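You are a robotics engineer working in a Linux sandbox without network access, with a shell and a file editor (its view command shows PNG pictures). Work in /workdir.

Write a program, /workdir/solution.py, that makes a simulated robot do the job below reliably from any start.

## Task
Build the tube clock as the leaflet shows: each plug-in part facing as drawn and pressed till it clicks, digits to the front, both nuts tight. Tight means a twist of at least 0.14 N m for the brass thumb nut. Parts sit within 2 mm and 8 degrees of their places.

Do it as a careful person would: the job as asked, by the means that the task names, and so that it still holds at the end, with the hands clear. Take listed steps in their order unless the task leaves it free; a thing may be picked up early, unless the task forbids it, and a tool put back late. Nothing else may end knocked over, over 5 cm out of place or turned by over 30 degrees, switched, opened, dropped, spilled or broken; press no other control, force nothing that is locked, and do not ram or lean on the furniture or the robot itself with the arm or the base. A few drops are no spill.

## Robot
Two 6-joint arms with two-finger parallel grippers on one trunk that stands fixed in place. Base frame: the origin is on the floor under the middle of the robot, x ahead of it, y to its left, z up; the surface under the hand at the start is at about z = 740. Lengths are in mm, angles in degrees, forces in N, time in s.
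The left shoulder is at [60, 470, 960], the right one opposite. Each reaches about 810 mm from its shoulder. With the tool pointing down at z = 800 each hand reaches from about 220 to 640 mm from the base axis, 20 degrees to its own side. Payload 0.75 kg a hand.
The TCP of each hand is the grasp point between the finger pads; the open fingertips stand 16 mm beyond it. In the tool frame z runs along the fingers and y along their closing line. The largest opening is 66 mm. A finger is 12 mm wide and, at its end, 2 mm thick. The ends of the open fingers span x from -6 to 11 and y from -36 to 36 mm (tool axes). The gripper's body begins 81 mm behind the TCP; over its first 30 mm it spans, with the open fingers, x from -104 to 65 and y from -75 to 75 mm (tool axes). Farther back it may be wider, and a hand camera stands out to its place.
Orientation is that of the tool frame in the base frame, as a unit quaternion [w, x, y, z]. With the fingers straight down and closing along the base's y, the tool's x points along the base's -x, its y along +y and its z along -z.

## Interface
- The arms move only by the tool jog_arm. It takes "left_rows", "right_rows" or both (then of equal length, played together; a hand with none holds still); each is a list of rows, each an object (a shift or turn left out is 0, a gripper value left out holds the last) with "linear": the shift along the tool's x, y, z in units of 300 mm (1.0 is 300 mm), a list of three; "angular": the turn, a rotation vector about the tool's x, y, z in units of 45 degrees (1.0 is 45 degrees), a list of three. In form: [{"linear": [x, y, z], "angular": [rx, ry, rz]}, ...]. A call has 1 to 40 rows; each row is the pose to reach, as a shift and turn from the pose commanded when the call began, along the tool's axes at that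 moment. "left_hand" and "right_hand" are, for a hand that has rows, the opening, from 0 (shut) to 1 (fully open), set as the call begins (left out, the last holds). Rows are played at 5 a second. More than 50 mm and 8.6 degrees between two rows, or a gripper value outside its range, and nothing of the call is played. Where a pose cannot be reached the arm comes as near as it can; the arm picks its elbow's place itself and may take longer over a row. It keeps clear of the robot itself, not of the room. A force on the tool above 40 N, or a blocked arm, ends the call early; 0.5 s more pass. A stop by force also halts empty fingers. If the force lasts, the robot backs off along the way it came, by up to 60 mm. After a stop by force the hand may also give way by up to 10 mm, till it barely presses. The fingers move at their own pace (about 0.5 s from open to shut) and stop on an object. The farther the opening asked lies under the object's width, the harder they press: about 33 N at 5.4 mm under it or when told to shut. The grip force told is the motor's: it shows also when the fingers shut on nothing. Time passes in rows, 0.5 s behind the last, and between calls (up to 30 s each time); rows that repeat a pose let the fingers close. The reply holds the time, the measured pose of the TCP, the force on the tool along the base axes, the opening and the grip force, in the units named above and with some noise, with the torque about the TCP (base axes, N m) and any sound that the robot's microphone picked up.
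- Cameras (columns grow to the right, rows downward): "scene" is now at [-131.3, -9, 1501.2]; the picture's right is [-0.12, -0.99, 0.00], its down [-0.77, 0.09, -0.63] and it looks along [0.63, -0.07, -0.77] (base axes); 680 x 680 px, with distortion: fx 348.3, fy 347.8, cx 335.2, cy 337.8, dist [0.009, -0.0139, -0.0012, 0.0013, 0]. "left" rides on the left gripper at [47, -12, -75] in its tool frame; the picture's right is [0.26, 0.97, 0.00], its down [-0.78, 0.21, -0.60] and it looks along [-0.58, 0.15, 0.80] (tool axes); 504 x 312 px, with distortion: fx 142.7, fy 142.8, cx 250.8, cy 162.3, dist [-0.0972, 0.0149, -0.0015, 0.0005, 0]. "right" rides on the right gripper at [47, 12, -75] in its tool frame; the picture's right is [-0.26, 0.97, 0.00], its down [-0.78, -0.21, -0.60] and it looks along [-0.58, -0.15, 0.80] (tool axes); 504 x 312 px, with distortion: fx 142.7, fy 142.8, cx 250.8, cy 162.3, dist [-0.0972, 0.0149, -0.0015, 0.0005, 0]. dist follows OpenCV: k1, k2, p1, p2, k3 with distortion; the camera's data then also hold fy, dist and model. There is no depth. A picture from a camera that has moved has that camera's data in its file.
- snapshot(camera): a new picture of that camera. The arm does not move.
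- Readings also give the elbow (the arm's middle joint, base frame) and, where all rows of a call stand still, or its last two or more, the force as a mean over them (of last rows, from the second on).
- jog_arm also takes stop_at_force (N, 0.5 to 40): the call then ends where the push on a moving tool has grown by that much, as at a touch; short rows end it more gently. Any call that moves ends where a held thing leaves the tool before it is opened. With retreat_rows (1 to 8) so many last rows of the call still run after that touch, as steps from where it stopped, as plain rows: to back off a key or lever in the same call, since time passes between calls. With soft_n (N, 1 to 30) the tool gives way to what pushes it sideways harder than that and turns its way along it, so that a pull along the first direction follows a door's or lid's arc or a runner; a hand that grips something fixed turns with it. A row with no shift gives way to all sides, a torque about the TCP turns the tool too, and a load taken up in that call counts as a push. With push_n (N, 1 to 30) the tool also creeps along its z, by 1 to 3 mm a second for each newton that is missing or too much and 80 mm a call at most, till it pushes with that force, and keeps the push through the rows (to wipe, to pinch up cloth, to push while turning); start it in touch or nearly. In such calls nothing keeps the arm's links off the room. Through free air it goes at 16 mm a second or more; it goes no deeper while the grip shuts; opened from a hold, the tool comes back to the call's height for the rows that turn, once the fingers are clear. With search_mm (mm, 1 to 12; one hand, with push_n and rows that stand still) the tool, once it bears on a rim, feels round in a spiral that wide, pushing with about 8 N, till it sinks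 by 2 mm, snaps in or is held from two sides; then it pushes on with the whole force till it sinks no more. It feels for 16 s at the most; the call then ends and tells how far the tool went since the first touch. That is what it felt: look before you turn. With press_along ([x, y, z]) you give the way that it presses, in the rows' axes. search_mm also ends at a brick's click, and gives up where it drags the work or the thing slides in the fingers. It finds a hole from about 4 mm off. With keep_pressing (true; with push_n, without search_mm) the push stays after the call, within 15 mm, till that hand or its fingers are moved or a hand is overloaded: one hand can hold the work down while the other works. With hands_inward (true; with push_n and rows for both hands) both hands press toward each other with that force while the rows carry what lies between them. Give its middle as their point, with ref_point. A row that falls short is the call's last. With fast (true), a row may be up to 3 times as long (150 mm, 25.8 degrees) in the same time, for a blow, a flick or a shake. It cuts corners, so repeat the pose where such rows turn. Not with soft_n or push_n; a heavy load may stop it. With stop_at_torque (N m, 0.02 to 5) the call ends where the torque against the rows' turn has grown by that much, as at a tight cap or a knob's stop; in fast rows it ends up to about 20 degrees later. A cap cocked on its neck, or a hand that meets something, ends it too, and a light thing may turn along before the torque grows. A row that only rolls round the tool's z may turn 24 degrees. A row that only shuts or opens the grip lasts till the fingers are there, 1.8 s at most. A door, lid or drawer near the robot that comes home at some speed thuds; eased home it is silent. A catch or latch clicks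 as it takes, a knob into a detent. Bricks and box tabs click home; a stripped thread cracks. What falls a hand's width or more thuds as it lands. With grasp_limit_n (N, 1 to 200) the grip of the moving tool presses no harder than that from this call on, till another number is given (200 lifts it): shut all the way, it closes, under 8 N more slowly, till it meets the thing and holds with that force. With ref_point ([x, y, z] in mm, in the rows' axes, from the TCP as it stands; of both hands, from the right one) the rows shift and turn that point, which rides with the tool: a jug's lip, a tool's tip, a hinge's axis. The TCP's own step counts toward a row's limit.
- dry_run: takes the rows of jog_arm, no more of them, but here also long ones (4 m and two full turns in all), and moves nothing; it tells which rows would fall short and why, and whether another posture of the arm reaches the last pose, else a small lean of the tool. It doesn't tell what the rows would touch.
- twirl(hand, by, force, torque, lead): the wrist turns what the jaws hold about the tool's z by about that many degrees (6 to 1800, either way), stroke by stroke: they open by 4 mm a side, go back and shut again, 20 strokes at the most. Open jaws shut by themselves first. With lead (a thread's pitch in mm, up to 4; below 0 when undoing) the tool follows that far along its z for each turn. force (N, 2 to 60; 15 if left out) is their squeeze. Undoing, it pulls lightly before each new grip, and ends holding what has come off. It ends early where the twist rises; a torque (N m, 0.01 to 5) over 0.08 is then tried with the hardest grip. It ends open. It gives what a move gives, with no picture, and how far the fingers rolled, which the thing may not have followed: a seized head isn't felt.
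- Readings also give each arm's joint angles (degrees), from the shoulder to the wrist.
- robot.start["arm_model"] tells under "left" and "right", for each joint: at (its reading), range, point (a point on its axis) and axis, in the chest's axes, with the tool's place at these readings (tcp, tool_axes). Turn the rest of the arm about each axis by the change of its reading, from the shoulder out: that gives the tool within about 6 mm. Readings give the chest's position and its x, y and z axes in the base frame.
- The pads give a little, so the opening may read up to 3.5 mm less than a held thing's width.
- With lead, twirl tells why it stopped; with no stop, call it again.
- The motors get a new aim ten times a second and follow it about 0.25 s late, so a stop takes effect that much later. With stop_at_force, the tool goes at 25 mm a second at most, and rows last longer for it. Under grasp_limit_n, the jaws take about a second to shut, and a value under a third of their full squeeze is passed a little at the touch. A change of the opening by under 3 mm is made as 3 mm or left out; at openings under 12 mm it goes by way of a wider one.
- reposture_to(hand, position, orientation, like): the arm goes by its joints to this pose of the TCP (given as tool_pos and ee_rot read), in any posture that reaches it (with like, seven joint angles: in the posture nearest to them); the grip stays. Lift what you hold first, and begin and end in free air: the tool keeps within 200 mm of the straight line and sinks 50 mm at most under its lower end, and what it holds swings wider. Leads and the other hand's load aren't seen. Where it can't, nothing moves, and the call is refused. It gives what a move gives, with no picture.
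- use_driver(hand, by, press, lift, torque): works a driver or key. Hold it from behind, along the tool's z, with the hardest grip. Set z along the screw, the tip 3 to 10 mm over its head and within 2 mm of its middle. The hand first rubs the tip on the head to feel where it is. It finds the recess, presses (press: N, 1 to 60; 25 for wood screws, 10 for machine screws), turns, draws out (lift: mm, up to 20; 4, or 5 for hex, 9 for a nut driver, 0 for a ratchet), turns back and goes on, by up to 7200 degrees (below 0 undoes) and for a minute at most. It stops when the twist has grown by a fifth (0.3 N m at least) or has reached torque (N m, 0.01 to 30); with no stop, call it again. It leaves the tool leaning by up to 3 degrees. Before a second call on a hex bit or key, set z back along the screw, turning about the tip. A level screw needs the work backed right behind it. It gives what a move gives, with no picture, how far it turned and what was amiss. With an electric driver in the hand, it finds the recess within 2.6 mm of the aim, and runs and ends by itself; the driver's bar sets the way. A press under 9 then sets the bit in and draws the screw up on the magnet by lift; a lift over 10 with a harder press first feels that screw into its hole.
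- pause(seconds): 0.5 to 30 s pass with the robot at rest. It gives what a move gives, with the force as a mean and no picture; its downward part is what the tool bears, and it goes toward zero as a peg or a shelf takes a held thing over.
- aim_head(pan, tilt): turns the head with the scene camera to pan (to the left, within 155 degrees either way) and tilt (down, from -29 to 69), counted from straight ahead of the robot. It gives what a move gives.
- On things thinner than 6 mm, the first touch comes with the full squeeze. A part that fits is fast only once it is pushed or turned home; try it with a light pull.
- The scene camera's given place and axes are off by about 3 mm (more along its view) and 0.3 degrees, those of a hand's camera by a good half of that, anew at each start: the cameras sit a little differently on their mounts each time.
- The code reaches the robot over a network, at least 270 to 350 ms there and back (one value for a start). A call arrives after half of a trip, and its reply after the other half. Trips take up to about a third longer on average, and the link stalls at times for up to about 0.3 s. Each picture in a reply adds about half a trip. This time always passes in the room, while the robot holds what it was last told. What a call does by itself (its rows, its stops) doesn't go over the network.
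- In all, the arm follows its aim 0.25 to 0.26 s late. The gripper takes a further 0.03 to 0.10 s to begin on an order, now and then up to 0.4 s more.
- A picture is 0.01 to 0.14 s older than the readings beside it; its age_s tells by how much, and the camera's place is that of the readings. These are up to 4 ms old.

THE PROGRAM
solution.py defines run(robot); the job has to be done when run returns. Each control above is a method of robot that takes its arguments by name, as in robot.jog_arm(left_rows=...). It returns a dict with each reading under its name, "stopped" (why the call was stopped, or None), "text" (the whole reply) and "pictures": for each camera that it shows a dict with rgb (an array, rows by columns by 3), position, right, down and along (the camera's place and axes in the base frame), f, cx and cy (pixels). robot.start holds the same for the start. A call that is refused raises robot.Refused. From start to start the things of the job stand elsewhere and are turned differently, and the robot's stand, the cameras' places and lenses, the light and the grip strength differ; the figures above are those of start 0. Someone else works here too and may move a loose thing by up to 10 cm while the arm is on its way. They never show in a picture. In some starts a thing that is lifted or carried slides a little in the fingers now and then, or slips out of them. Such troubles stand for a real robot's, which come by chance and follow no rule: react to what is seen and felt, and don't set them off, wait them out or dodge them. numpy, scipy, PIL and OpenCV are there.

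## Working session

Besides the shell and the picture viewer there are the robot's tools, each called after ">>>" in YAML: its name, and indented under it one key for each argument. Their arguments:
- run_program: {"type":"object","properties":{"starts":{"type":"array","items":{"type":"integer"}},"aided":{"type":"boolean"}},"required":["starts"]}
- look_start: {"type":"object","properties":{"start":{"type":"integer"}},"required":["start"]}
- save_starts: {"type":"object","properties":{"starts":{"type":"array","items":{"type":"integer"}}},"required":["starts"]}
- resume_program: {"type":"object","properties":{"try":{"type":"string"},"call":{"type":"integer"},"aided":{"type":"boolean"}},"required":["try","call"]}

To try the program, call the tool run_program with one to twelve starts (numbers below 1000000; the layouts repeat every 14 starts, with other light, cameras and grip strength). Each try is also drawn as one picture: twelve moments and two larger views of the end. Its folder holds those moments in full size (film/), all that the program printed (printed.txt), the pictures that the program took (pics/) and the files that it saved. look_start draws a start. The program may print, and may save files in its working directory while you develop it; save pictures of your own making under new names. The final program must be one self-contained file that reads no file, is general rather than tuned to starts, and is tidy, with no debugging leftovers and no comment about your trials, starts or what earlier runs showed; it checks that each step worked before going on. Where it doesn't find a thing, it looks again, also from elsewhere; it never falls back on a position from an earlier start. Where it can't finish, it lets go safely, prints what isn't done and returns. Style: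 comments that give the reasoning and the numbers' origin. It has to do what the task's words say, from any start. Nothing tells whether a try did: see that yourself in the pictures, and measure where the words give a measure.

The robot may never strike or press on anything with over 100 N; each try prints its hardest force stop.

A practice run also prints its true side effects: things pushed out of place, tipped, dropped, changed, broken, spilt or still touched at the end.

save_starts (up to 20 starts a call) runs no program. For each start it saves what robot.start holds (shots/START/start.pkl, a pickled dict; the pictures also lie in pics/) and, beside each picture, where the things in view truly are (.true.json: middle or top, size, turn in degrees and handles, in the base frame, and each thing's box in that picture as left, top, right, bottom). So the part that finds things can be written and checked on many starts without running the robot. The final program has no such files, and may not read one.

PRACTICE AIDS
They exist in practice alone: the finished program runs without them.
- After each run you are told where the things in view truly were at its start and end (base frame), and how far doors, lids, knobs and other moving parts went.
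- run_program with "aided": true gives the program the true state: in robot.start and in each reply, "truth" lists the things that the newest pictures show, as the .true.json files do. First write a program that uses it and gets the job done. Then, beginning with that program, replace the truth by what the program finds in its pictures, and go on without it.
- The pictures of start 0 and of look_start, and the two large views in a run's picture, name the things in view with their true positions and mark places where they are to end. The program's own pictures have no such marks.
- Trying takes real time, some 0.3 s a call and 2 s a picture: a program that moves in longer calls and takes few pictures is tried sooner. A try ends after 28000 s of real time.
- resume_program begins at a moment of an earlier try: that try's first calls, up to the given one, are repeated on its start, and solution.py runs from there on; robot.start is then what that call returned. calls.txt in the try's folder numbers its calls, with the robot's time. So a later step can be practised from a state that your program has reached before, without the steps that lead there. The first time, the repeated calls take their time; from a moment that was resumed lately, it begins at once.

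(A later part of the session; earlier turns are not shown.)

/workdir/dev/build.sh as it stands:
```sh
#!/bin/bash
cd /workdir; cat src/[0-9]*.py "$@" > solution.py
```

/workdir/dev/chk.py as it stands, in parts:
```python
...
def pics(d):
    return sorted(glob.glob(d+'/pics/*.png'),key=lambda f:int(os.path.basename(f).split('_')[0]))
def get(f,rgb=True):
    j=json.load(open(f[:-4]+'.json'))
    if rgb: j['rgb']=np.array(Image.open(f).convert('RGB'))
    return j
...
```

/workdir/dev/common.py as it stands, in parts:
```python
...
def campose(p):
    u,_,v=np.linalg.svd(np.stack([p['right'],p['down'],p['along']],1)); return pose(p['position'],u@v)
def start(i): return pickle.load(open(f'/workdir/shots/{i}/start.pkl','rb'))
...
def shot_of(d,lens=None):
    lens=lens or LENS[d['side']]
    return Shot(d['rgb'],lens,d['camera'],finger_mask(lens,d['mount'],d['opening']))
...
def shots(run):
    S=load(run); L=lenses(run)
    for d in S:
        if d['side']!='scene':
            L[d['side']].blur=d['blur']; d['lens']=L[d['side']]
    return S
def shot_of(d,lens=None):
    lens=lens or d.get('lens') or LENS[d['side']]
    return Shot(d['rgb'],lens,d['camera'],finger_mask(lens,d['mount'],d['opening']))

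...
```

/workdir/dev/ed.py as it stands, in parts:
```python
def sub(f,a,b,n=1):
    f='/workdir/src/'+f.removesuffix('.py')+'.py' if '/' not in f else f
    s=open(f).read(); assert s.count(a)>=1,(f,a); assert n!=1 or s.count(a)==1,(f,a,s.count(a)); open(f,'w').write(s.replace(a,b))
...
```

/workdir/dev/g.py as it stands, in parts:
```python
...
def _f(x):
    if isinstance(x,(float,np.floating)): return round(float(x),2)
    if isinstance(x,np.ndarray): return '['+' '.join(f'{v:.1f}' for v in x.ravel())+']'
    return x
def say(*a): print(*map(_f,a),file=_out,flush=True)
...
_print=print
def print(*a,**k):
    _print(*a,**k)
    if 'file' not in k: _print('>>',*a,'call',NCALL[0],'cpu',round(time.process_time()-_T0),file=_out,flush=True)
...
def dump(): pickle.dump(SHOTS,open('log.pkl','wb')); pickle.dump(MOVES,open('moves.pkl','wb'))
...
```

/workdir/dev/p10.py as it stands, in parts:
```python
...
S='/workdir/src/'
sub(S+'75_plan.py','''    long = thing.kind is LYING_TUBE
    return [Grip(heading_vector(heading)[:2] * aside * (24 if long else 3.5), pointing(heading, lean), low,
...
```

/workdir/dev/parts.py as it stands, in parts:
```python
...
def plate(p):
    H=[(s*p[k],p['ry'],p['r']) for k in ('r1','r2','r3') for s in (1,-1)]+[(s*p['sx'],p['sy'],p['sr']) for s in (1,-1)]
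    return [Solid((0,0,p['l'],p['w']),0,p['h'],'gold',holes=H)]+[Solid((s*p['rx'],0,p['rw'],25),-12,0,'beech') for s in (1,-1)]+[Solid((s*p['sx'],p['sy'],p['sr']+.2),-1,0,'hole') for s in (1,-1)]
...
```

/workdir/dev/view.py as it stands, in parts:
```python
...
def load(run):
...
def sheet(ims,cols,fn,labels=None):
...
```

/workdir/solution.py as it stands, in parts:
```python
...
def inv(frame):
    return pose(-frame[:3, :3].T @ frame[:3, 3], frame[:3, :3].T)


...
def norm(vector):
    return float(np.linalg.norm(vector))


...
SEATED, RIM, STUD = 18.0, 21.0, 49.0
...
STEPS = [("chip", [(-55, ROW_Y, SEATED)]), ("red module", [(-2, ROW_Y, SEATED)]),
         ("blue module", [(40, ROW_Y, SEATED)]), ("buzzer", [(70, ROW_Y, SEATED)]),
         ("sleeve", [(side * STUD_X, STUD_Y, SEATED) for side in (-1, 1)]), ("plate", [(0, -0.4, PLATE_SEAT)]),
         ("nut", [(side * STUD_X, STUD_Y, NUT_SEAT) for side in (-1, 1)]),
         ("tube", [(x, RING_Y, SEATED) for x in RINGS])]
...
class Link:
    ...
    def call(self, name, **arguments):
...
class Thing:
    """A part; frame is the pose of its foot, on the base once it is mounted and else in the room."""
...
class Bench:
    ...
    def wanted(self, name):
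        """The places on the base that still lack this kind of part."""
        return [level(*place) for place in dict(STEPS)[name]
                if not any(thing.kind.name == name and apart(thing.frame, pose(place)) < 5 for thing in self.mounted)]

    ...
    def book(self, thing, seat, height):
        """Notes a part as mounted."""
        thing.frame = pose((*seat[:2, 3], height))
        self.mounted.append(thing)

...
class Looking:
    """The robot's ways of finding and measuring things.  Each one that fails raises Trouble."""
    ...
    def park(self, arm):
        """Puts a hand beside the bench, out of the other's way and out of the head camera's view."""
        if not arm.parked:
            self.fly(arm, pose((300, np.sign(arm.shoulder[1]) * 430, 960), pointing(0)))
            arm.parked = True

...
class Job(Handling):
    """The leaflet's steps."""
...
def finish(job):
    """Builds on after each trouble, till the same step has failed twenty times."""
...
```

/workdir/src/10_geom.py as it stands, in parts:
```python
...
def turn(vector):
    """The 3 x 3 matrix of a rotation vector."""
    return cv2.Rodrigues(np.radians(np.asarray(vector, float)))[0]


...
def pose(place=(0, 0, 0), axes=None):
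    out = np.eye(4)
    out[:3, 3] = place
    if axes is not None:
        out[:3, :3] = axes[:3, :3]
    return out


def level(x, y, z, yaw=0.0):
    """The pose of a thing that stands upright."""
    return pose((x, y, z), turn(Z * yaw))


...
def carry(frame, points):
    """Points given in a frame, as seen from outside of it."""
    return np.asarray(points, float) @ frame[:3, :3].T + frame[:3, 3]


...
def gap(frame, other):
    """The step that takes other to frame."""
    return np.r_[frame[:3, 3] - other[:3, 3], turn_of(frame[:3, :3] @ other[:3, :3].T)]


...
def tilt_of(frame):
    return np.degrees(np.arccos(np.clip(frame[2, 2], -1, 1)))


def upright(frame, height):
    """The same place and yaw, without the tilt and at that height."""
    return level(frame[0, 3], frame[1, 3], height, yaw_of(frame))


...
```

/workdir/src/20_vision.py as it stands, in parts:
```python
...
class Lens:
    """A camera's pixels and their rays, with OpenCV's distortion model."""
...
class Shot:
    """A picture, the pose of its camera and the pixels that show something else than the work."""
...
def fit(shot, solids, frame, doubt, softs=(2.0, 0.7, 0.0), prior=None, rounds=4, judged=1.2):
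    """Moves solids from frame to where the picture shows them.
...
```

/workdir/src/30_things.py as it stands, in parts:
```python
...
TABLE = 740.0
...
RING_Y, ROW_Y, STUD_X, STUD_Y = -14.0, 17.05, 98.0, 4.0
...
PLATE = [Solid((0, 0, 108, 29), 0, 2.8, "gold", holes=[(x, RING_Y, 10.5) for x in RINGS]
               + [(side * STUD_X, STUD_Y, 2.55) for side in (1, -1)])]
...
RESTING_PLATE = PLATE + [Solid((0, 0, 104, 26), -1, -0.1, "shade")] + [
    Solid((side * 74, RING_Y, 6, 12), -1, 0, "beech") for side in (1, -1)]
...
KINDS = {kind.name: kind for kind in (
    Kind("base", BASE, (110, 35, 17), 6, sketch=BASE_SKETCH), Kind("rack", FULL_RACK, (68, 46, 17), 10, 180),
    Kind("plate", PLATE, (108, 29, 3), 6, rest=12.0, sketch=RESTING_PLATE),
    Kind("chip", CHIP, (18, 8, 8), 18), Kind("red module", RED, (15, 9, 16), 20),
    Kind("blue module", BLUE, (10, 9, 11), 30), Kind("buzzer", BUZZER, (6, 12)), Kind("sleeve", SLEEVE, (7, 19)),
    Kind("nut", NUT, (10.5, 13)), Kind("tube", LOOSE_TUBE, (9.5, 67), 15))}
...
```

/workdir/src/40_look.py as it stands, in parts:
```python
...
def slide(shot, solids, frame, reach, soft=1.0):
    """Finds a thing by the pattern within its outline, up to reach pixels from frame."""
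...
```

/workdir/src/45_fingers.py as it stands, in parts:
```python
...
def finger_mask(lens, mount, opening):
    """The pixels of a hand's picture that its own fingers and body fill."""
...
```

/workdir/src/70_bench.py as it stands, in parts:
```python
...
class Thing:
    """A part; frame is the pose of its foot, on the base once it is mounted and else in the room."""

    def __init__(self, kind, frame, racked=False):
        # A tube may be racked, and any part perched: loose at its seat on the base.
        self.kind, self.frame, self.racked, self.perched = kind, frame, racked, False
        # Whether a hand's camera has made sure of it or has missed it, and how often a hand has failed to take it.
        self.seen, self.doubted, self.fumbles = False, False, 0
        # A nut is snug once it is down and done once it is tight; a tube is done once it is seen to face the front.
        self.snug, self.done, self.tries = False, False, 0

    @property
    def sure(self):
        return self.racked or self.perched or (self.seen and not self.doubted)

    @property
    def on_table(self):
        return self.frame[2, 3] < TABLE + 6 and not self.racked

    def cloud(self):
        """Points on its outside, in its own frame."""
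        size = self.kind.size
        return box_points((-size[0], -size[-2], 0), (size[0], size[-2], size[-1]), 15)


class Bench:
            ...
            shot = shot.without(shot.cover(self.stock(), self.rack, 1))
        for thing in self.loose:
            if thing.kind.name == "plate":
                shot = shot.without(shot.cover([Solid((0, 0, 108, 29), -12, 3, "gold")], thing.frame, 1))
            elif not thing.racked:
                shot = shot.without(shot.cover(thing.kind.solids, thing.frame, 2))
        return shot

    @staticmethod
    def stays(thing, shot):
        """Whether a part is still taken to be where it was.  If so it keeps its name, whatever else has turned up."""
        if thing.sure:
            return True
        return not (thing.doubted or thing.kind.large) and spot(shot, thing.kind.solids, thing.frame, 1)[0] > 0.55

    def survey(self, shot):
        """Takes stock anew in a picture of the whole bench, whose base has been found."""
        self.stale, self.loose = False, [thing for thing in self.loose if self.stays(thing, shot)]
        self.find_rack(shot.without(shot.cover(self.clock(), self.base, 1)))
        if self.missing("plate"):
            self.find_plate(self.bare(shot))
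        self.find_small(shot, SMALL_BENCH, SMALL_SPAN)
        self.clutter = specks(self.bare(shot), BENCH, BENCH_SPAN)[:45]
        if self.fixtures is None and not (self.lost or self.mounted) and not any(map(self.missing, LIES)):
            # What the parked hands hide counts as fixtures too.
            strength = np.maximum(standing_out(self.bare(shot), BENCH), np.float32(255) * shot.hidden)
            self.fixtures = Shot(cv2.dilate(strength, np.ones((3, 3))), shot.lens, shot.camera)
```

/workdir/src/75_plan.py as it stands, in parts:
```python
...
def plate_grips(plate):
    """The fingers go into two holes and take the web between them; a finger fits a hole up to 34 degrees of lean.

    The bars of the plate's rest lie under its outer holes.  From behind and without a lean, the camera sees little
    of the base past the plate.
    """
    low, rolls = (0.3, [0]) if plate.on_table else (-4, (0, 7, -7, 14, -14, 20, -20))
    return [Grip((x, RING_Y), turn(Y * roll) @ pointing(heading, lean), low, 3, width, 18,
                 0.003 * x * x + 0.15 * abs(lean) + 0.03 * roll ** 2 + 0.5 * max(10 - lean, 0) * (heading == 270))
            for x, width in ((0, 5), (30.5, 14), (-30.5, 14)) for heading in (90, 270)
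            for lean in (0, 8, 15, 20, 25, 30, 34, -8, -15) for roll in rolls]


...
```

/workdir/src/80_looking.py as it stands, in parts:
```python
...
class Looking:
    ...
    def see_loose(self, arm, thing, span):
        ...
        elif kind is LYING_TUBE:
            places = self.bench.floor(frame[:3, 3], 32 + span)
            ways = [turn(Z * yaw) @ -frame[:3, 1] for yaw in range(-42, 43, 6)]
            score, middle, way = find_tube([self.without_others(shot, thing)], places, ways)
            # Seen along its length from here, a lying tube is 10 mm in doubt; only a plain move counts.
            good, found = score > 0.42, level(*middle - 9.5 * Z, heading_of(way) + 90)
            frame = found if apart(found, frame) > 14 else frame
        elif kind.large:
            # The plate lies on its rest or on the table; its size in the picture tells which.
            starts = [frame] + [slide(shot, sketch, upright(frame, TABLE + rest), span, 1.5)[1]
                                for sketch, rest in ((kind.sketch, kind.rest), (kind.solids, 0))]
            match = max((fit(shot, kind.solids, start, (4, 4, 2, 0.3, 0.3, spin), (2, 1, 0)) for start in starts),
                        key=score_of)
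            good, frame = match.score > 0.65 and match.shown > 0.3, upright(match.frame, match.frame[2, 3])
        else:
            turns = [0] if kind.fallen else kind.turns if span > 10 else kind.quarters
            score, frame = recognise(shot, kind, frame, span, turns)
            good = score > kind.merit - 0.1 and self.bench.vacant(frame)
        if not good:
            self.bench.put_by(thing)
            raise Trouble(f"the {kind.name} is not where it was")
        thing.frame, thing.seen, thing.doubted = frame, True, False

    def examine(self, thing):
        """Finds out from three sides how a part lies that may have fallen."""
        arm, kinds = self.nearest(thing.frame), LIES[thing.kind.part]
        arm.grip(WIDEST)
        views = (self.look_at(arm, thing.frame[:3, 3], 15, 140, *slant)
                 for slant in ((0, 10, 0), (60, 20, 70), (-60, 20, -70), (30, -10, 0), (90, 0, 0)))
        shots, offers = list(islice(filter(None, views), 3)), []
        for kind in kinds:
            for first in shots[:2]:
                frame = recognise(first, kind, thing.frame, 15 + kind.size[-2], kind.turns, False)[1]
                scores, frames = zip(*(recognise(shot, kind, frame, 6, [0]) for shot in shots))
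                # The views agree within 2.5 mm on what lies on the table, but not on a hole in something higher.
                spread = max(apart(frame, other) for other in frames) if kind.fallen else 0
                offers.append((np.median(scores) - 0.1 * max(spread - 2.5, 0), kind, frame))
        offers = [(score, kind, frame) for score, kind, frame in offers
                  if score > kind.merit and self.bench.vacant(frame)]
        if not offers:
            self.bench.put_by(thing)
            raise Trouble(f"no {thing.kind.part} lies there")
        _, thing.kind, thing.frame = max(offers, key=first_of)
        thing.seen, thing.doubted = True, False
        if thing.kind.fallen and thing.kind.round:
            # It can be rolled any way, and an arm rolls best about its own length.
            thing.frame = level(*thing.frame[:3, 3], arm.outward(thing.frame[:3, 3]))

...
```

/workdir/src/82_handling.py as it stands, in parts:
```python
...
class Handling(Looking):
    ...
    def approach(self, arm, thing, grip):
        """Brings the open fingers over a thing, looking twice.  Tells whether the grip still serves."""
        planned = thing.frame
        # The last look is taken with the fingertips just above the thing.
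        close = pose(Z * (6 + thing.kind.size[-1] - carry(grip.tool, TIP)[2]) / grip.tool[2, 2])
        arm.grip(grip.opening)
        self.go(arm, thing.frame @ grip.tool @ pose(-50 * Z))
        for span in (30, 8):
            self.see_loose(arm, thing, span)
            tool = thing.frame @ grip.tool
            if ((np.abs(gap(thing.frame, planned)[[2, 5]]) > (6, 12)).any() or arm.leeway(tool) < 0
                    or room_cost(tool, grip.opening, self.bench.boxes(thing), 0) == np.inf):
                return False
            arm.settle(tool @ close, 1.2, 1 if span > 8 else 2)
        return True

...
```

```bash
cd /workdir/dev; export OMP_NUM_THREADS=1; cat > m12.py <<'E'
from chk import *
d='/workdir/runs/073_start77/pics/'
j=get(d+'474_left.png'); print({k:v for k,v in j.items() if k!='rgb'})
lens=Lens(j)
r,dn,al=np.array([.26,.97,0]),np.array([-.78,.21,-.6]),np.array([-.58,.15,.8])
u,_,v=np.linalg.svd(np.stack([r,dn,al],1)); mount=pose((47,-12,-75),u@v)
import time
ims=[]
for n,f0 in (('452',level(659,88,752,-99)),('474',level(610,96,752,-102)),('477',level(610,96,752,-102)),('479',level(610,96,752,-102)),('487',level(610,96,752,-102)),('492',level(610,96,752,-102))):
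    j=get(d+n+'_left.png'); sh=Shot(j['rgb'],lens,campose(j),finger_mask(lens,mount,23)); t=time.time()
    s=slide(sh,PLATE,f0,40,1.5)[1]
    m=fit(sh,PLATE,s,(4,4,2,.3,.3,8),(2,1,0)); print(n,'level %.2f %.2f'%(m.score,m.shown),end=' | ')
    for ax in (15*X,-15*X,5*Y,-5*Y):
        s=slide(sh,PLATE,upright(f0,TABLE+7)@pose(axes=turn(ax)),40,1.5)[1]
        m=fit(sh,PLATE,s,(6,6,4,6,6,8),(3,1.5,0.7,0)); print('%.2f'%m.score,gap(m.frame,upright(f0,740)).round(),end=' ')
    print('%.1fs'%(time.time()-t))
E
python m12.py; cat /tmp/chk2.out; grep -n -A26 "def shift(" ../src/82_handling.py; grep -n -A22 "^class Link" ../src/*.py | head -40; grep -n "robot.start" ../src/*.py; cat y.py x.py | head -60
```

```text
{'position': [500.1, 98.1, 870.4], 'right': [-0.0491, 0.9937, -0.1013], 'down': [0.5342, 0.1118, 0.8379], 'along': [0.8439, -0.013, -0.5363], 'f': 142.7, 'cx': 250.8, 'cy': 162.3, 'fy': 142.8, 'dist': [-0.0972, 0.0149, -0.0015, 0.0005, 0], 'model': 'radial', 'age_s': 0.049}
452 level 0.59 0.84 | 0.84 [-1. -7. 18. -1. -1.  1.] 0.69 [28. 40. 13. -0. 15. -3.] 0.70 [12. 52. 15. -3.  1. -2.] 0.84 [-1. -7. 18. -1. -1.  1.] 2.0s
474 level 0.78 0.84 | 0.94 [  1.  -5.  12.  -3. -14.   1.] 0.93 [  1.  -5.  12.  -3. -14.   1.] 0.62 [  6.  20.  14.  -3. -18.   1.] 0.93 [  1.  -5.  12.  -3. -14.   1.] 1.8s
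477 level 0.73 0.87 | 0.93 [  1.  -5.  12.  -3. -14.   1.] 0.93 [  1.  -5.  12.  -3. -14.   1.] 0.62 [  6.  20.  14.  -4. -19.   1.] 0.93 [  1.  -5.  12.  -3. -14.   1.] 2.0s
479 level 0.45 0.71 | 0.93 [  0.  -5.  12.  -3. -14.   1.] 0.93 [  0.  -5.  12.  -3. -14.   1.] 0.93 [  0.  -5.  12.  -3. -14.   1.] 0.62 [ -5. -31.  15.  -4. -22.   1.] 3.8s
487 level 0.76 0.84 | 0.94 [  1.  -5.  12.  -3. -14.   1.] 0.93 [  1.  -5.  12.  -3. -14.   1.] 0.62 [  6.  20.  14.  -3. -18.   1.] 0.93 [  1.  -5.  12.  -3. -14.   1.] 1.9s
492 level 0.43 0.65 | 0.93 [ -0.  -5.  11.  -3. -14.   1.] 0.93 [ -0.  -5.  12.  -3. -14.   1.] 0.93 [ -0.  -5.  11.  -3. -14.   1.] 0.61 [ -6. -31.  15.  -4. -22.   1.] 3.5s
241:    def shift(self, thing, avoid, hand_over=False):
242-        """Takes a part to a free place where it is easy to get at."""
243-        taken = self.take(thing, self.spare_places(thing, avoid, hand_over), rough=True)
244-        if taken is None:
245-            self.bench.fumble(thing)
246-            raise Trouble(f"the {thing.kind.name} is out of reach")
247-        self.set_down(*taken)
248-
249-    def stand_up(self, thing):
250-        """Gets a part that may have fallen back on its foot, by quarter turns.
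251-
252-        Low over the table the hand leans through 85 degrees at the most, and the part tips on by itself.
253-        """
254-        for _ in range(7):
255-            (self.examine_tube if thing.kind.part == "tube" else self.examine)(thing)
256-            if not thing.kind.fallen:
257-                return
258-            angles = [90] if thing.kind.part == "tube" else [85, 80, 75, 70]
259-            taken = self.take(thing, [(cost + 90 - angle, goal @ rolled(thing.kind, angle))
260-                                      for cost, goal in self.spare_places(thing, self.bench.base) for angle in angles])
261-            if taken is None:
262-                self.shift(thing, self.bench.base)
263-            else:
264-                self.set_down(*taken)
265-        raise Trouble(f"the {thing.kind.part} does not stand up")
266-
267-    def put_back(self, arm):
../src/50_arm.py:266:class Link:
../src/50_arm.py-267-    """The way to the robot.  latched tells whether the last sound was a part clicking home, not one coming free."""
../src/50_arm.py-268-
../src/50_arm.py-269-    def __init__(self, robot):
../src/50_arm.py-270-        self.robot, self.arms, self.latched = robot, [], False
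../src/50_arm.py-271-
../src/50_arm.py-272-    def call(self, name, **arguments):
../src/50_arm.py-273-        reply = getattr(self.robot, name)(**arguments)
../src/50_arm.py-274-        heard = str(reply.get("heard"))
../src/50_arm.py-275-        if "snap" in heard or "pop" in heard:
../src/50_arm.py-276-            self.latched = heard.rfind("snap") > heard.rfind("pop")
../src/50_arm.py-277-        if "left_tool_pos" in reply:
../src/50_arm.py-278-            for arm in self.arms:
../src/50_arm.py-279-                arm.read(reply)
../src/50_arm.py-280-        return reply
../src/50_arm.py:7:# Link lengths as robot.start["arm_model"] gives them.
../src/50_arm.py:78:        start = link.robot.start
../src/70_bench.py:51:        self.link, self.lens = link, Lens(link.robot.start["pictures"]["scene"])
../src/80_looking.py:19:        self.anchors, self.head = [], tuple(robot.start["head pan, tilt"])

# ---- strip test: one part is set down where the head cannot see it, and forgotten
hook(Looking,'comb',lambda r,c,j,name: say('comb found',n_(),[(_vv(t),_f(t.frame[:2,3])) for t in j.bench.of_kind(name)]),lambda j,name:(say('== comb',name,NCALL[0],n_()),save(j)))
class Stop(Exception): pass
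def main(job):
    b=job.bench
    while len(job.ready())<2:
        try: job.clear_hands(); job.survey(); job.prepare()
        except Trouble as t: print('Trouble',t)
    k=int(abs(job.link.robot.start['right_tool_pos'][1]*10+job.link.robot.start['left_tool_pos'][0]*7+job.link.robot.start['pictures']['scene']['rgb'].sum()))
    rng=np.random.default_rng(k)
    name=['chip','blue module','buzzer','chip','buzzer','red module'][k%6]
    T=[t for t in TRUTH['last'] if t['name']==NAMES['blue module'] and t['centre'][0]<235]
    if T: name='blue module'; say('natural')
    else:
      for tries in range(4):
        try:
            job.clear_hands(); job.survey()
            if not b.of_kind(name): job.hunt(name)
            t=b.of_kind(name)[0]; old=t.frame.copy(); x,y=rng.uniform(206,222),rng.uniform(-250,150); say('=== PUT',name,x,y)
            taken=job.take(t,[(rng.random()*8,level(x,y,TABLE,a)) for a in ALL_ROUND],True)
            if taken is None: job.shift(t,b.base); continue
            job.set_down(*taken); t.frame=old; t.seen=False; b.fixtures=None if k%4<2 else b.fixtures
            break
        except Trouble as e: print('Trouble',e)
    # only that kind is wanted
    keep=dict(STEPS)[name]; _mount=Job.mount
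    def mount(self,n):
        _mount(self,name)
        if not b.wanted(name) or any(t.kind.name=='nut' for t in b.mounted): raise Stop()
    def fetch_only(self,n):
        arm,seat=self.fetch(name); say('=== FETCHED',name,'from',arm.held.frame[:2,3])
        raise Stop()
        self.put_back(arm); t=b.loose[-1]; import copy; k2=KINDS['other']=copy.copy(t.kind); k2.part='other'; t.kind=k2; t.seen=True
        w=Bench.wanted; Bench.wanted=lambda s,n: w(s,n)[:1] if n==name else w(s,n)
    Job.mount=fetch_only
    STUCK.clear(); b.eluded=[]
    try: finish(job)
    except Stop: 
        for arm in job.arms:
            if arm.held is not None: job.put_back(arm)
OTHER=[]; SHIFTED=[]
hook(Handling,'shift',None,lambda j,t,*a,**k: t.frame[0,3]<240 and SHIFTED.append(1))

FAULTS={'nut':[0],'tube':[2]}; SEEN={}; RINGMISS=[1]
_hover=Handling.hover
def _hover2(self,arm,mouth):
    _hover(self,arm,mouth)
    name=arm.held.kind.name; k=SEEN[name]=SEEN.get(name,-1)+1
    if k in FAULTS.get(name,[]):
        say('=== DROP',name)
        if name=='red module':
            arm.move(Mouth(self.bench,self.bench.wanted(name)[0],RIM,.4).tool(arm,4),pace=6)
        arm.grip(arm.opening+12); arm.emptied=True; self.check_hold(arm)
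Handling.hover=_hover2
_st=Job.set_tube
def _st2(self,arm,seat):
    if SEEN.get('tube',-1)==-1 and RINGMISS:
        RINGMISS.pop(); say('=== RING MISS')
        self.insert(arm, Mouth(self.bench, seat, PLATE_TOP, PLAY["tube"]), PLATE_TOP - RIM-4)
```

>>> save_starts:
  starts: [77]

```text
shots/77: start.pkl, pics/000_scene.true.json, pics/000_right.true.json, pics/000_left.true.json
```

```bash
cd /workdir/dev; export OMP_NUM_THREADS=1; cat > p20.py <<'E'
from ed import *
sub('80_looking.py','''            # The plate lies on its rest or on the table; its size in the picture tells which.
            starts = [frame] + [slide(shot, sketch, upright(frame, TABLE + rest), span, 1.5)[1]
                                for sketch, rest in ((kind.sketch, kind.rest), (kind.solids, 0))]
            match = max((fit(shot, kind.solids, start, (4, 4, 2, 0.3, 0.3, spin), (2, 1, 0)) for start in starts),
                        key=score_of)
            good, frame = match.score > 0.65 and match.shown > 0.3, upright(match.frame, match.frame[2, 3])
''','''            match = self.fit_plate(shot, frame, span)
            good, frame = match.score > 0.65 and match.shown > 0.3, match.frame
''')
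sub('80_looking.py','''    def examine(self, thing):
''','''    @staticmethod
    def fit_plate(shot, frame, span):
        """The loose plate's best fit near a pose.  Its size in the picture tells whether it is still on its rest.

        With one edge on that and the other on the table it slopes by up to 20 degrees.  A free fit always gains a
        little, so a slope counts only where it fits well and plainly better.
        """
        rest = KINDS["plate"].rest
        starts = [upright(frame, frame[2, 3])] + [slide(shot, sketch, upright(frame, TABLE + height), span, 1.5)[1]
                                                  for sketch, height in ((RESTING_PLATE, rest), (PLATE, 0))]
        flat = max((fit(shot, PLATE, start, (4, 4, 2, 0.3, 0.3, 8), (2, 1, 0)) for start in starts), key=score_of)
        flat.frame = upright(flat.frame, flat.frame[2, 3])
        halfway = upright(frame, TABLE + rest / 2)
        starts = [frame, flat.frame] + [slide(shot, PLATE, halfway @ pose(axes=turn(X * slope)), span, 1.5)[1]
                                        for slope in (15, -15)]
        free = max((fit(shot, PLATE, start, (6, 6, 4, 6, 6, 8), (3, 1.5, 0.7, 0)) for start in starts), key=score_of)
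        return free if free.score > max(flat.score + 0.08, 0.75) and 3 < tilt_of(free.frame) < 30 else flat

    def examine(self, thing):
''')
sub('70_bench.py','''    @property
    def on_table(self):
        return self.frame[2, 3] < TABLE + 6 and not self.racked
''','''    @property
    def aslant(self):
        return self.kind.name == "plate" and tilt_of(self.frame) > 3

    @property
    def on_table(self):
        return self.frame[2, 3] < TABLE + 6 and not (self.racked or self.aslant)
''')
sub('75_plan.py','''(-4, (0, 7, -7, 14, -14, 20, -20))
''','''(-4, (0, 7, -7, 14, -14, 20, -20))
    if plate.aslant:
        # Its lowest corner is then on the table, and the tips stay 1.5 mm above that.
        low = max(low, carry(plate.frame, plate.cloud())[:, 2].min() + 1.5 - carry(plate.frame, RING_Y * Y)[2])
''')
sub('82_handling.py','''(np.abs(gap(thing.frame, planned)[[2, 5]]) > (6, 12)).any()''','''(np.abs(gap(thing.frame, planned)[2:]) > (6, 8, 8, 12)).any()''')
E
python p20.py; diff -r ../src ../src_old_073 | wc -l; sed -n 72,150p ../src/50_arm.py; grep -n -A3 "^def tilt_of" ../src/10_geom.py; cat /tmp/chk2.out; ls -t ../runs/*/log.pkl | head -40 | tr '\n' ' '; grep -n -A8 "^def load" view.py; sed -n 414,424p ../runs/073_start77/calls.txt
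```

```text
50


class Arm(Kinematics):
    """An arm with its camera.  Poses are those of the real fingers, not the ones that the motors tell."""

    def __init__(self, link, side):
        start = link.robot.start
        super().__init__(np.add(start["chest position"], start["arm_model"][side]["point"][1]))
        self.link, self.side = link, side
        self.signs = np.ones(6) if side == "right" else np.array([-1.0, 1, 1, -1, 1, -1])
        # What calibration finds: the joints' zero errors, the shoulder's shift and the fingers' pose on the wrist.
        self.offsets, self.stand, self.bend = np.zeros(6), np.zeros(3), np.eye(4)
        self.read(start)
        # The joints as last ordered; how far they hang below an order and lag behind it, and the doubt about both.
        self.order = self.joints.copy()
        self.sag, self.slack = np.zeros(6), SLACK.copy()
        self.unsure = np.array([np.diag([0.3, 0.2 * slack]) ** 2 for slack in SLACK])
        self.lens = Lens(start["pictures"][side])
        self.told_mount = inv(self.forward(self.joints)) @ camera_pose(start["pictures"][side])
        self.mount = self.told_mount.copy()
        self.brightest = np.zeros((self.lens.height, self.lens.width), np.float32)
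        self.views, self.parked = [], False
        # What the hand holds and by which grip, its pose in the tool's frame and the picture that told so,
        # whether it has met anything since, and whether the robot has told of its loss.
        self.held = self.grasp = self.hold = self.glimpse = None
        self.pushed = self.emptied = False
        link.arms.append(self)

    def read(self, reply):
        """The joint readings are rounded to 0.1 degrees, a millimetre at the tool; the pose sharpens them."""
        # The third of the seven readings is of a joint that this arm lacks.
        joints = np.delete(reply[self.side + "_joint angles"], 2) * self.signs
        told = pose(reply[self.side + "_tool_pos"], quaternion_axes(reply[self.side + "_ee_rot"]))
        tool, jacobian = self.chain(joints)
        weights = 1 / np.array([0.1, 0.1, 0.1, 0.05, 0.05, 0.05])
        rows = np.vstack([jacobian * weights[:, None], np.eye(6) / 0.04])
        self.joints = joints + np.linalg.lstsq(rows, np.r_[gap(told, tool) * weights, np.zeros(6)], rcond=None)[0]
        self.opening = float(reply[self.side + "_opening"])

    def tool_at(self, joints):
        return shifted(self.forward(joints + self.offsets), self.stand) @ self.bend

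    @property
    def tool(self):
        return self.tool_at(self.joints)

    def solve(self, tool):
        """The joint readings at which the real fingers have this pose, or None."""
        joints = self.inverse(shifted(tool, -self.stand) @ inv(self.bend))
        return None if joints is None else joints - self.offsets

    def joints_for(self, tool):
        joints = self.solve(tool)
        if joints is None:
            raise Trouble(f"a pose is beyond the {self.side} arm's reach")
        return joints

    def leeway(self, tool):
        """By how many degrees the joints stay inside their ranges at this pose; below 0 it is out of reach."""
        joints = self.solve(tool)
        return -90.0 if joints is None else float(np.minimum(joints - LOWEST, HIGHEST - joints).min())

    def outward(self, point):
        return heading_of(point - self.shoulder)

    def play(self, orders, **options):
        """Sends a list of joint orders as rows.  Gives the last reply.

        A call takes 40 rows of up to 50 mm and 8.6 degrees; a tenth of each step is kept in hand.
        """
        steps, last, self.parked = [], self.order, False
        for order in orders:
            step = gap(self.forward(order), self.forward(last))
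            count = int(max(norm(step[:3]) / 44, norm(step[3:]) / 7.8)) + 1
            steps += [last + (order - last) * (k + 1) / count for k in range(count)]
            last = order
        for first in range(0, len(steps), 40):
            part, back = steps[first:first + 40], inv(self.forward(self.order))
            moves = [back @ self.forward(order) for order in part]
91:def tilt_of(frame):
92-    return np.degrees(np.arccos(np.clip(frame[2, 2], -1, 1)))
93-
94-
../runs/072_start45/log.pkl ../runs/072_start59/log.pkl ../runs/071_start59/log.pkl ../runs/071_start48/log.pkl ../runs/071_start86/log.pkl ../runs/071_start62/log.pkl ../runs/071_start73/log.pkl ../runs/071_start79/log.pkl ../runs/071_start55/log.pkl ../runs/071_start65/log.pkl ../runs/069_start86/log.pkl ../runs/069_start48/log.pkl ../runs/069_start59/log.pkl ../runs/069_start79/log.pkl ../runs/069_start55/log.pkl ../runs/069_start65/log.pkl ../runs/069_start53/log.pkl ../runs/069_start62/log.pkl ../runs/066_start53/log.pkl ../runs/066_start55/log.pkl ../runs/066_start51/log.pkl ../runs/066_start49/log.pkl ../runs/066_start54/log.pkl ../runs/066_start48/log.pkl ../runs/066_start50/log.pkl ../runs/066_start59/log.pkl ../runs/066_start58/log.pkl ../runs/066_start56/log.pkl ../runs/066_start57/log.pkl ../runs/066_start52/log.pkl ../runs/065_start46/log.pkl ../runs/064_start47/log.pkl ../runs/063_start45/log.pkl ../runs/062_start43/log.pkl ../runs/061_start43/log.pkl ../runs/060_start43/log.pkl ../runs/059_start43/log.pkl ../runs/058_start43/log.pkl ../runs/057_start44/log.pkl ../runs/057_start41/log.pkl 4:def load(run):
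5-    import glob
6-    d=glob.glob(f'/workdir/runs/{run}*')[0]
7-    S=pickle.load(open(d+'/log.pkl','rb'))
8-    if S and 'rgb' not in S[0]:
9-        import os
10-        F=sorted([f for f in glob.glob(d+'/pics/*.png') if not os.path.basename(f).startswith('000')],key=lambda f:int(os.path.basename(f).split('_')[0]))
11-        S=[Lazy(s,file=f) for s,f in zip(S,F[len(F)-len(S):] if len(F)>len(S) else F)]
12-    return S
414 894.8 s jog_arm
415 895.2 s snapshot
416 898.5 s jog_arm
417 900.4 s jog_arm
418 903.1 s jog_arm
419 904.7 s jog_arm
420 907.6 s jog_arm
421 912.1 s jog_arm
422 912.5 s snapshot
423 918.3 s jog_arm
424 922.9 s jog_arm
```

```bash
cd /workdir/dev; export OMP_NUM_THREADS=1; cat > z.py <<'E'

class Stop(Exception): pass
class Proxy:
    def __init__(s,robot,start): s._r=robot; s.start=start
    def __getattr__(s,n): return getattr(s._r,n)
def run(robot):
    S=pickle.load(open('/workdir/shots/77/start.pkl','rb'))
    for h in ('left','right'):
        robot.reposture_to(hand=h,position=list(map(float,S[h+'_tool_pos'])),orientation=list(map(float,S[h+'_ee_rot'])),like=list(map(float,S[h+'_joint angles'])))
    job=JOB[0]=Job(Proxy(robot,S)); job.link.call('pause',seconds=0.5); b=job.bench
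    for name,_ in STEPS[:5]:
        for seat in b.wanted(name): b.book(Thing(KINDS[name],seat),seat,SEATED)
    _m=Job.mount
    def mount(self,n):
        if n=='nut': raise Stop()
        _m(self,n)
    Job.mount=mount
    global save
    save=lambda j:None
    try: finish(job)
    except Stop:
        for a in job.arms: job.park(a)
        print('plate on')
    except Exception: say(traceback.format_exc()[-1500:]); _print('FAILED')
    finally: dump()
E
cd ..; dev/build.sh dev/g.py dev/z.py; python -m py_compile solution.py; cd dev
cat > m13.py <<'E'
from common import *
import time
for run in sorted(glob.glob('/workdir/runs/066_*/log.pkl'))+sorted(glob.glob('/workdir/runs/06[0-5]_*/log.pkl'))[:4]:
    r=run.split('/')[-2]; S=shots(r)
    for i,d in enumerate(S):
        if d['tag']=='see_gripped' and d['held'][0]=='plate':
            F=d['camera']@inv(d['mount'])@d['held'][1]; out=[]
            for e,span in ((S[i-2],30),(S[i-1],8)):
                if e['tag']!='see_loose': continue
                t=time.process_time(); ms=[]; _f=fit
                def fit(*a,**k): m=_f(*a,**k); ms.append((m.score,tilt_of(m.frame))); return m
                m=Looking.fit_plate(shot_of(e),upright(F,F[2,3])@level(2,-2,0,1),span); fit=_f
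                out.append('%.2f tilt %.1f | flat %.2f free %.2f %.1f %.1fs'%(m.score,tilt_of(m.frame),max(ms[:3])[0],*max(ms[3:]),time.process_time()-t))
            print(r,out,flush=True)
E
(python m13.py > /tmp/m13.out 2>&1 &); ls -la ../v/mods073.png
```

```text
-rw-r--r-- 1 agent agent 793811 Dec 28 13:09 ../v/mods073.png
```

>>> resume_program:
  try: "073_start77"
  call: 421

```text
start 77: the program ran to its end; ended at 1333 s after 157 calls; force stops 0; side effects: none; picture: runs/075_start77/film.png
truly, at the start (base frame, mm): clock base middle [349.0, -84.0, 764.0], turned 102.0 degrees; gold cover plate middle [659.0, 88.0, 753.0], turned -99.0 degrees; black sleeve middle [519.0, -86.0, 749.0], turned -143.0 degrees; black sleeve middle [679.0, -136.0, 749.0], turned 83.0 degrees; controller chip middle [676.0, -337.0, 744.0], turned 146.0 degrees; red power module middle [494.0, -353.0, 748.0], turned 171.0 degrees; blue timer module middle [519.0, -42.0, 746.0], turned -141.0 degrees; round buzzer middle [726.0, -267.0, 746.0], turned -126.0 degrees; brass thumb nut middle [629.0, -144.0, 746.0], turned -69.0 degrees; brass thumb nut middle [606.0, -244.0, 746.0], turned 77.0 degrees; digit tube middle [494.0, 302.0, 778.0], turned -73.0 degrees; digit tube middle [502.0, 256.0, 778.0], turned -95.0 degrees; digit tube middle [509.0, 211.0, 778.0], turned -56.0 degrees; digit tube middle [545.0, 310.0, 778.0], turned -86.0 degrees; digit tube middle [553.0, 265.0, 778.0], turned -69.0 degrees; digit tube middle [560.0, 219.0, 778.0], turned -109.0 degrees
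truly, at the end (base frame, mm): clock base middle [303.0, -19.0, 764.0], turned -90.0 degrees; gold cover plate middle [303.0, -18.0, 778.0], turned -90.0 degrees; black sleeve middle [309.0, -116.0, 767.0], turned 82.0 degrees; brass thumb nut middle [629.0, -144.0, 746.0], turned -69.0 degrees; brass thumb nut middle [606.0, -244.0, 746.0], turned 77.0 degrees; digit tube middle [494.0, 302.0, 778.0], turned -73.0 degrees; digit tube middle [502.0, 256.0, 778.0], turned -95.0 degrees; digit tube middle [509.0, 211.0, 778.0], turned -56.0 degrees; digit tube middle [545.0, 310.0, 778.0], turned -86.0 degrees; digit tube middle [553.0, 265.0, 778.0], turned -69.0 degrees; digit tube middle [560.0, 219.0, 778.0], turned -109.0 degrees; key switch middle [533.0, -453.0, 748.0], turned -97.0 degrees; key switch middle [533.0, -401.0, 748.0], turned -81.0 degrees; key switch middle [533.0, -505.0, 748.0], turned -86.0 degrees; tube rack middle [527.0, 260.0, 748.0], turned -81.0 degrees; green solder spool middle [592.0, 440.0, 754.0], turned -75.0 degrees
Trouble: too few good views of the base.
Trouble: too few good views of the base.
Trouble: too few good views of the base.
Trouble: a finger has come down on something.
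plate: in place
plate on
```

```bash
cd /workdir; cut -c1-200 runs/075_start77/out.txt | tail -60; cat /tmp/m13.out
```

```text
survey #0 base  plat [604.6 96.7]|nut [602.8 -242.2]|nut [629.4 -142.6] rack 
learn right 1 blur 0.45 mount [3.7 0.7 0.1] off [-0.3 0.1 -0.1 -0.6 1.1 -2.0] stand [0.7 0.7 0.0] 
>> Trouble: too few good views of the base. call 19 cpu 17
== recover call 19 last shot #7 last scores 0.68 0.74 0.75 0.78
 line 3210, in run  line 3017, in finish  line 2978, in build  line 2679, in prepare  line 2071, in learn_arms
survey #8 base  nut [601.2 -243.8]|nut [627.9 -144.2]|plat [603.2 95.2] rack 
learn right 3 blur 0.45 mount [3.7 0.7 -0.0] off [-0.2 0.3 -0.1 -1.0 1.3 -1.7] stand [0.8 1.4 0.0] 
>> Trouble: too few good views of the base. call 38 cpu 24
== recover call 38 last shot #15 last scores 0.67 0.72 0.75 0.78
 line 3210, in run  line 3017, in finish  line 2978, in build  line 2679, in prepare  line 2071, in learn_arms
survey #16 base  nut [601.1 -244.9]|nut [627.7 -145.2]|plat [602.9 94.1] rack 
learn right 5 blur 0.45 mount [3.7 0.7 0.0] off [-0.2 0.2 -0.0 -0.9 1.3 -1.7] stand [0.9 1.6 0.0] 
learn right 6 blur 0.45 mount [3.7 0.7 -0.0] off [-0.1 0.3 -0.0 -0.9 1.3 -1.7] stand [1.1 1.6 0.0] 
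learn left 2 blur 0.45 mount [1.8 0.8 2.7] off [0.5 -0.1 -0.0 -1.2 0.9 2.5] stand [0.4 0.8 0.0] 
>> Trouble: too few good views of the base. call 80 cpu 41
== recover call 80 last shot #33 last scores 0.73 0.64 0.79 0.73
 line 3210, in run  line 3017, in finish  line 2978, in build  line 2683, in prepare  line 2071, in learn_arms
survey #34 base  nut [600.6 -245.3]|nut [627.3 -145.6]|plat [602.5 93.6] rack 
learn right 6 blur 0.45 mount [3.7 0.7 -0.0] off [-0.1 0.3 -0.0 -0.9 1.3 -1.7] stand [1.0 1.3 0.0] 
learn left 4 blur 0.45 mount [1.8 0.8 2.7] off [0.5 -0.0 -0.2 -1.3 1.0 2.7] stand [0.3 0.8 0.0] 
== plate call 107
  plan plate [602.6 93.5] -102.49 left lean 20 roll 0 w 5 to [301.6 -19.5] leeway 4.31 23.49
   loose #45 plate 0.93 0.93 0.93 0.93 moved [5.7 2.4 -0.2] 
  plan plate [608.3 95.9] -102.68 left lean 8 roll -0 w 5 to [301.6 -19.5] leeway 3.36 21.76
   loose #46 plate 0.93 0.94 0.94 0.93 moved [-0.4 0.2 0.0] 
   loose #47 plate 0.94 0.94 0.94 0.94 moved [0.2 0.2 0.0] 
>> Trouble: a finger has come down on something. call 118 cpu 60
== recover call 118 last shot #47 last scores 0.94 0.94 0.94 0.94
 line 2860, in mount  line 2739, in fetch  line 2415, in take  line 2468, in close_on  line 2460, in descend
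survey #48 base  nut [600.7 -245.4]|nut [627.3 -145.7]|plat [608.0 96.3] rack 
== plate call 122
  plan plate [608.0 96.3] -102.62 left lean 8 roll -0 w 5 to [301.6 -19.6] leeway 3.38 21.77
   loose #49 plate 0.94 0.94 0.94 0.94 moved [0.2 -0.4 -0.0] 
   loose #50 plate 0.94 0.94 0.94 0.94 moved [-0.2 0.3 -0.1] 
   gripped #51 0.94 moved [-0.1 -0.1 -0.0 -0.2] tip -2.09 
  took plate open 3.7 grip 32.2 call 136
   held #52 0.83 moved [0.2 0.0 0.4 0.2 1.8 -0.0] 
   held #53 0.85 moved [0.0 0.0 0.1 -0.0 0.2 -0.0] 
  land [0.0 0.0] 4 calls depth 3.74 at [-0.8 -0.5 -0.8 -0.7]
  lower 6.5 depth 7.15 F [1.4 -4.0 -2.1]
   held #54 0.87 moved [0.1 0.0 -0.0 -0.0 0.2 0.0] 
  lower 12.5 depth 12.11 F [-0.6 1.9 -2.1]
  mounted #55 plate 0.92 [-0.1 0.1 0.2 0.6 0.0 0.0] true 
>> plate: in place call 154 cpu 71
>> plate on call 155 cpu 71
Traceback (most recent call last):
  File "/workdir/dev/m13.py", line 13, in <module>
    out.append('%.2f tilt %.1f | flat %.2f free %.2f %.1f %.1fs'%(m.score,tilt_of(m.frame),max(ms[:3])[0],*max(ms[3:]),time.process_time()-t))
                                                                                           ~~~^^^^^^^^
ValueError: max() iterable argument is empty
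```

View /workdir/v/mods073.png

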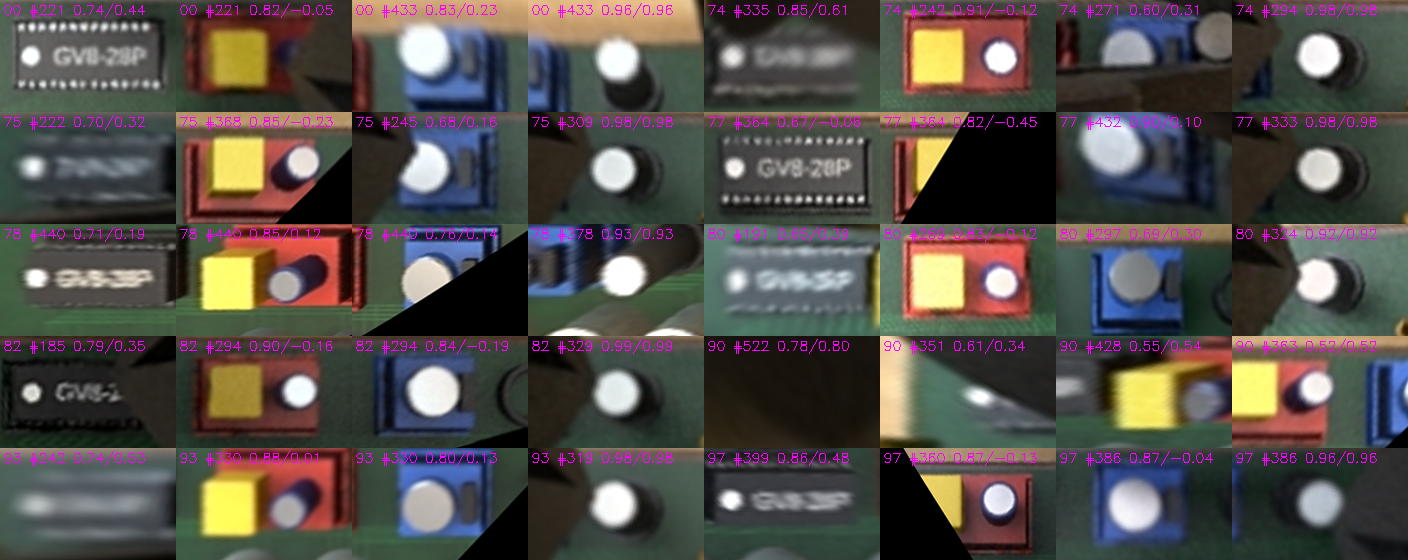

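```bash
cd /workdir/dev; export OMP_NUM_THREADS=1; sed -i 's/^import time/import time, common/; s/def fit(\*a,\*\*k): m=_f/def fit2(*a,**k): m=_f/; s/^                m=Looking.fit_plate/                common.fit=fit2; m=Looking.fit_plate/; s/; fit=_f$/; common.fit=_f/' m13.py; (timeout 70 python m13.py > /tmp/m13.out 2>&1 &)
cat > m14.py <<'E'
from chk import *
d='/workdir/runs/073_start90'
B=level(294,-55,TABLE,-73); out=[]
for f in pics(d):
    n=int(os.path.basename(f).split('_')[0])
    if 'scene' in f or not 380<n<560: continue
    c=campose(get(f,False))
    if norm(c[:2,3]-B[:2,3])<150 and c[2,3]<930: out.append(f)
out=out[::max(1,len(out)//12)][:12]
sheet([get(f)['rgb'][:220,70:440] for f in out],4,'/workdir/v/b.png',[os.path.basename(f) for f in out])
E
python m14.py; cd ..; dev/build.sh; grep -c "dev harness" solution.py; grep -n "open(" solution.py; awk 'length>120' solution.py | wc -l; python -m py_compile solution.py && cp solution.py dev/clean_076.py; sleep 45; cat /tmp/m13.out
```

```text
0
0
066_start48 ['0.85 tilt 0.0 | flat 0.85 free 0.85 0.8 1.8s', '0.83 tilt 0.0 | flat 0.83 free 0.84 0.8 2.6s']
066_start48 ['0.93 tilt 5.2 | flat 0.74 free 0.93 5.2 1.9s', '0.94 tilt 5.2 | flat 0.71 free 0.94 5.2 3.3s']
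066_start49 ['0.89 tilt 0.0 | flat 0.89 free 0.89 0.1 1.7s', '0.87 tilt 0.0 | flat 0.87 free 0.87 0.0 2.7s']
066_start49 ['0.96 tilt 5.9 | flat 0.76 free 0.96 5.9 1.8s', '0.96 tilt 6.0 | flat 0.69 free 0.96 6.0 2.6s']
066_start50 ['0.85 tilt 0.0 | flat 0.85 free 0.85 0.5 2.4s', '0.83 tilt 0.0 | flat 0.83 free 0.83 0.3 4.3s']
066_start51 ['0.88 tilt 0.0 | flat 0.88 free 0.88 0.4 2.0s', '0.88 tilt 0.0 | flat 0.88 free 0.88 0.4 2.8s']
066_start52 ['0.22 tilt 0.0 | flat 0.22 free 0.34 12.9 2.3s', '0.25 tilt 0.0 | flat 0.25 free 0.53 19.6 3.6s']
```

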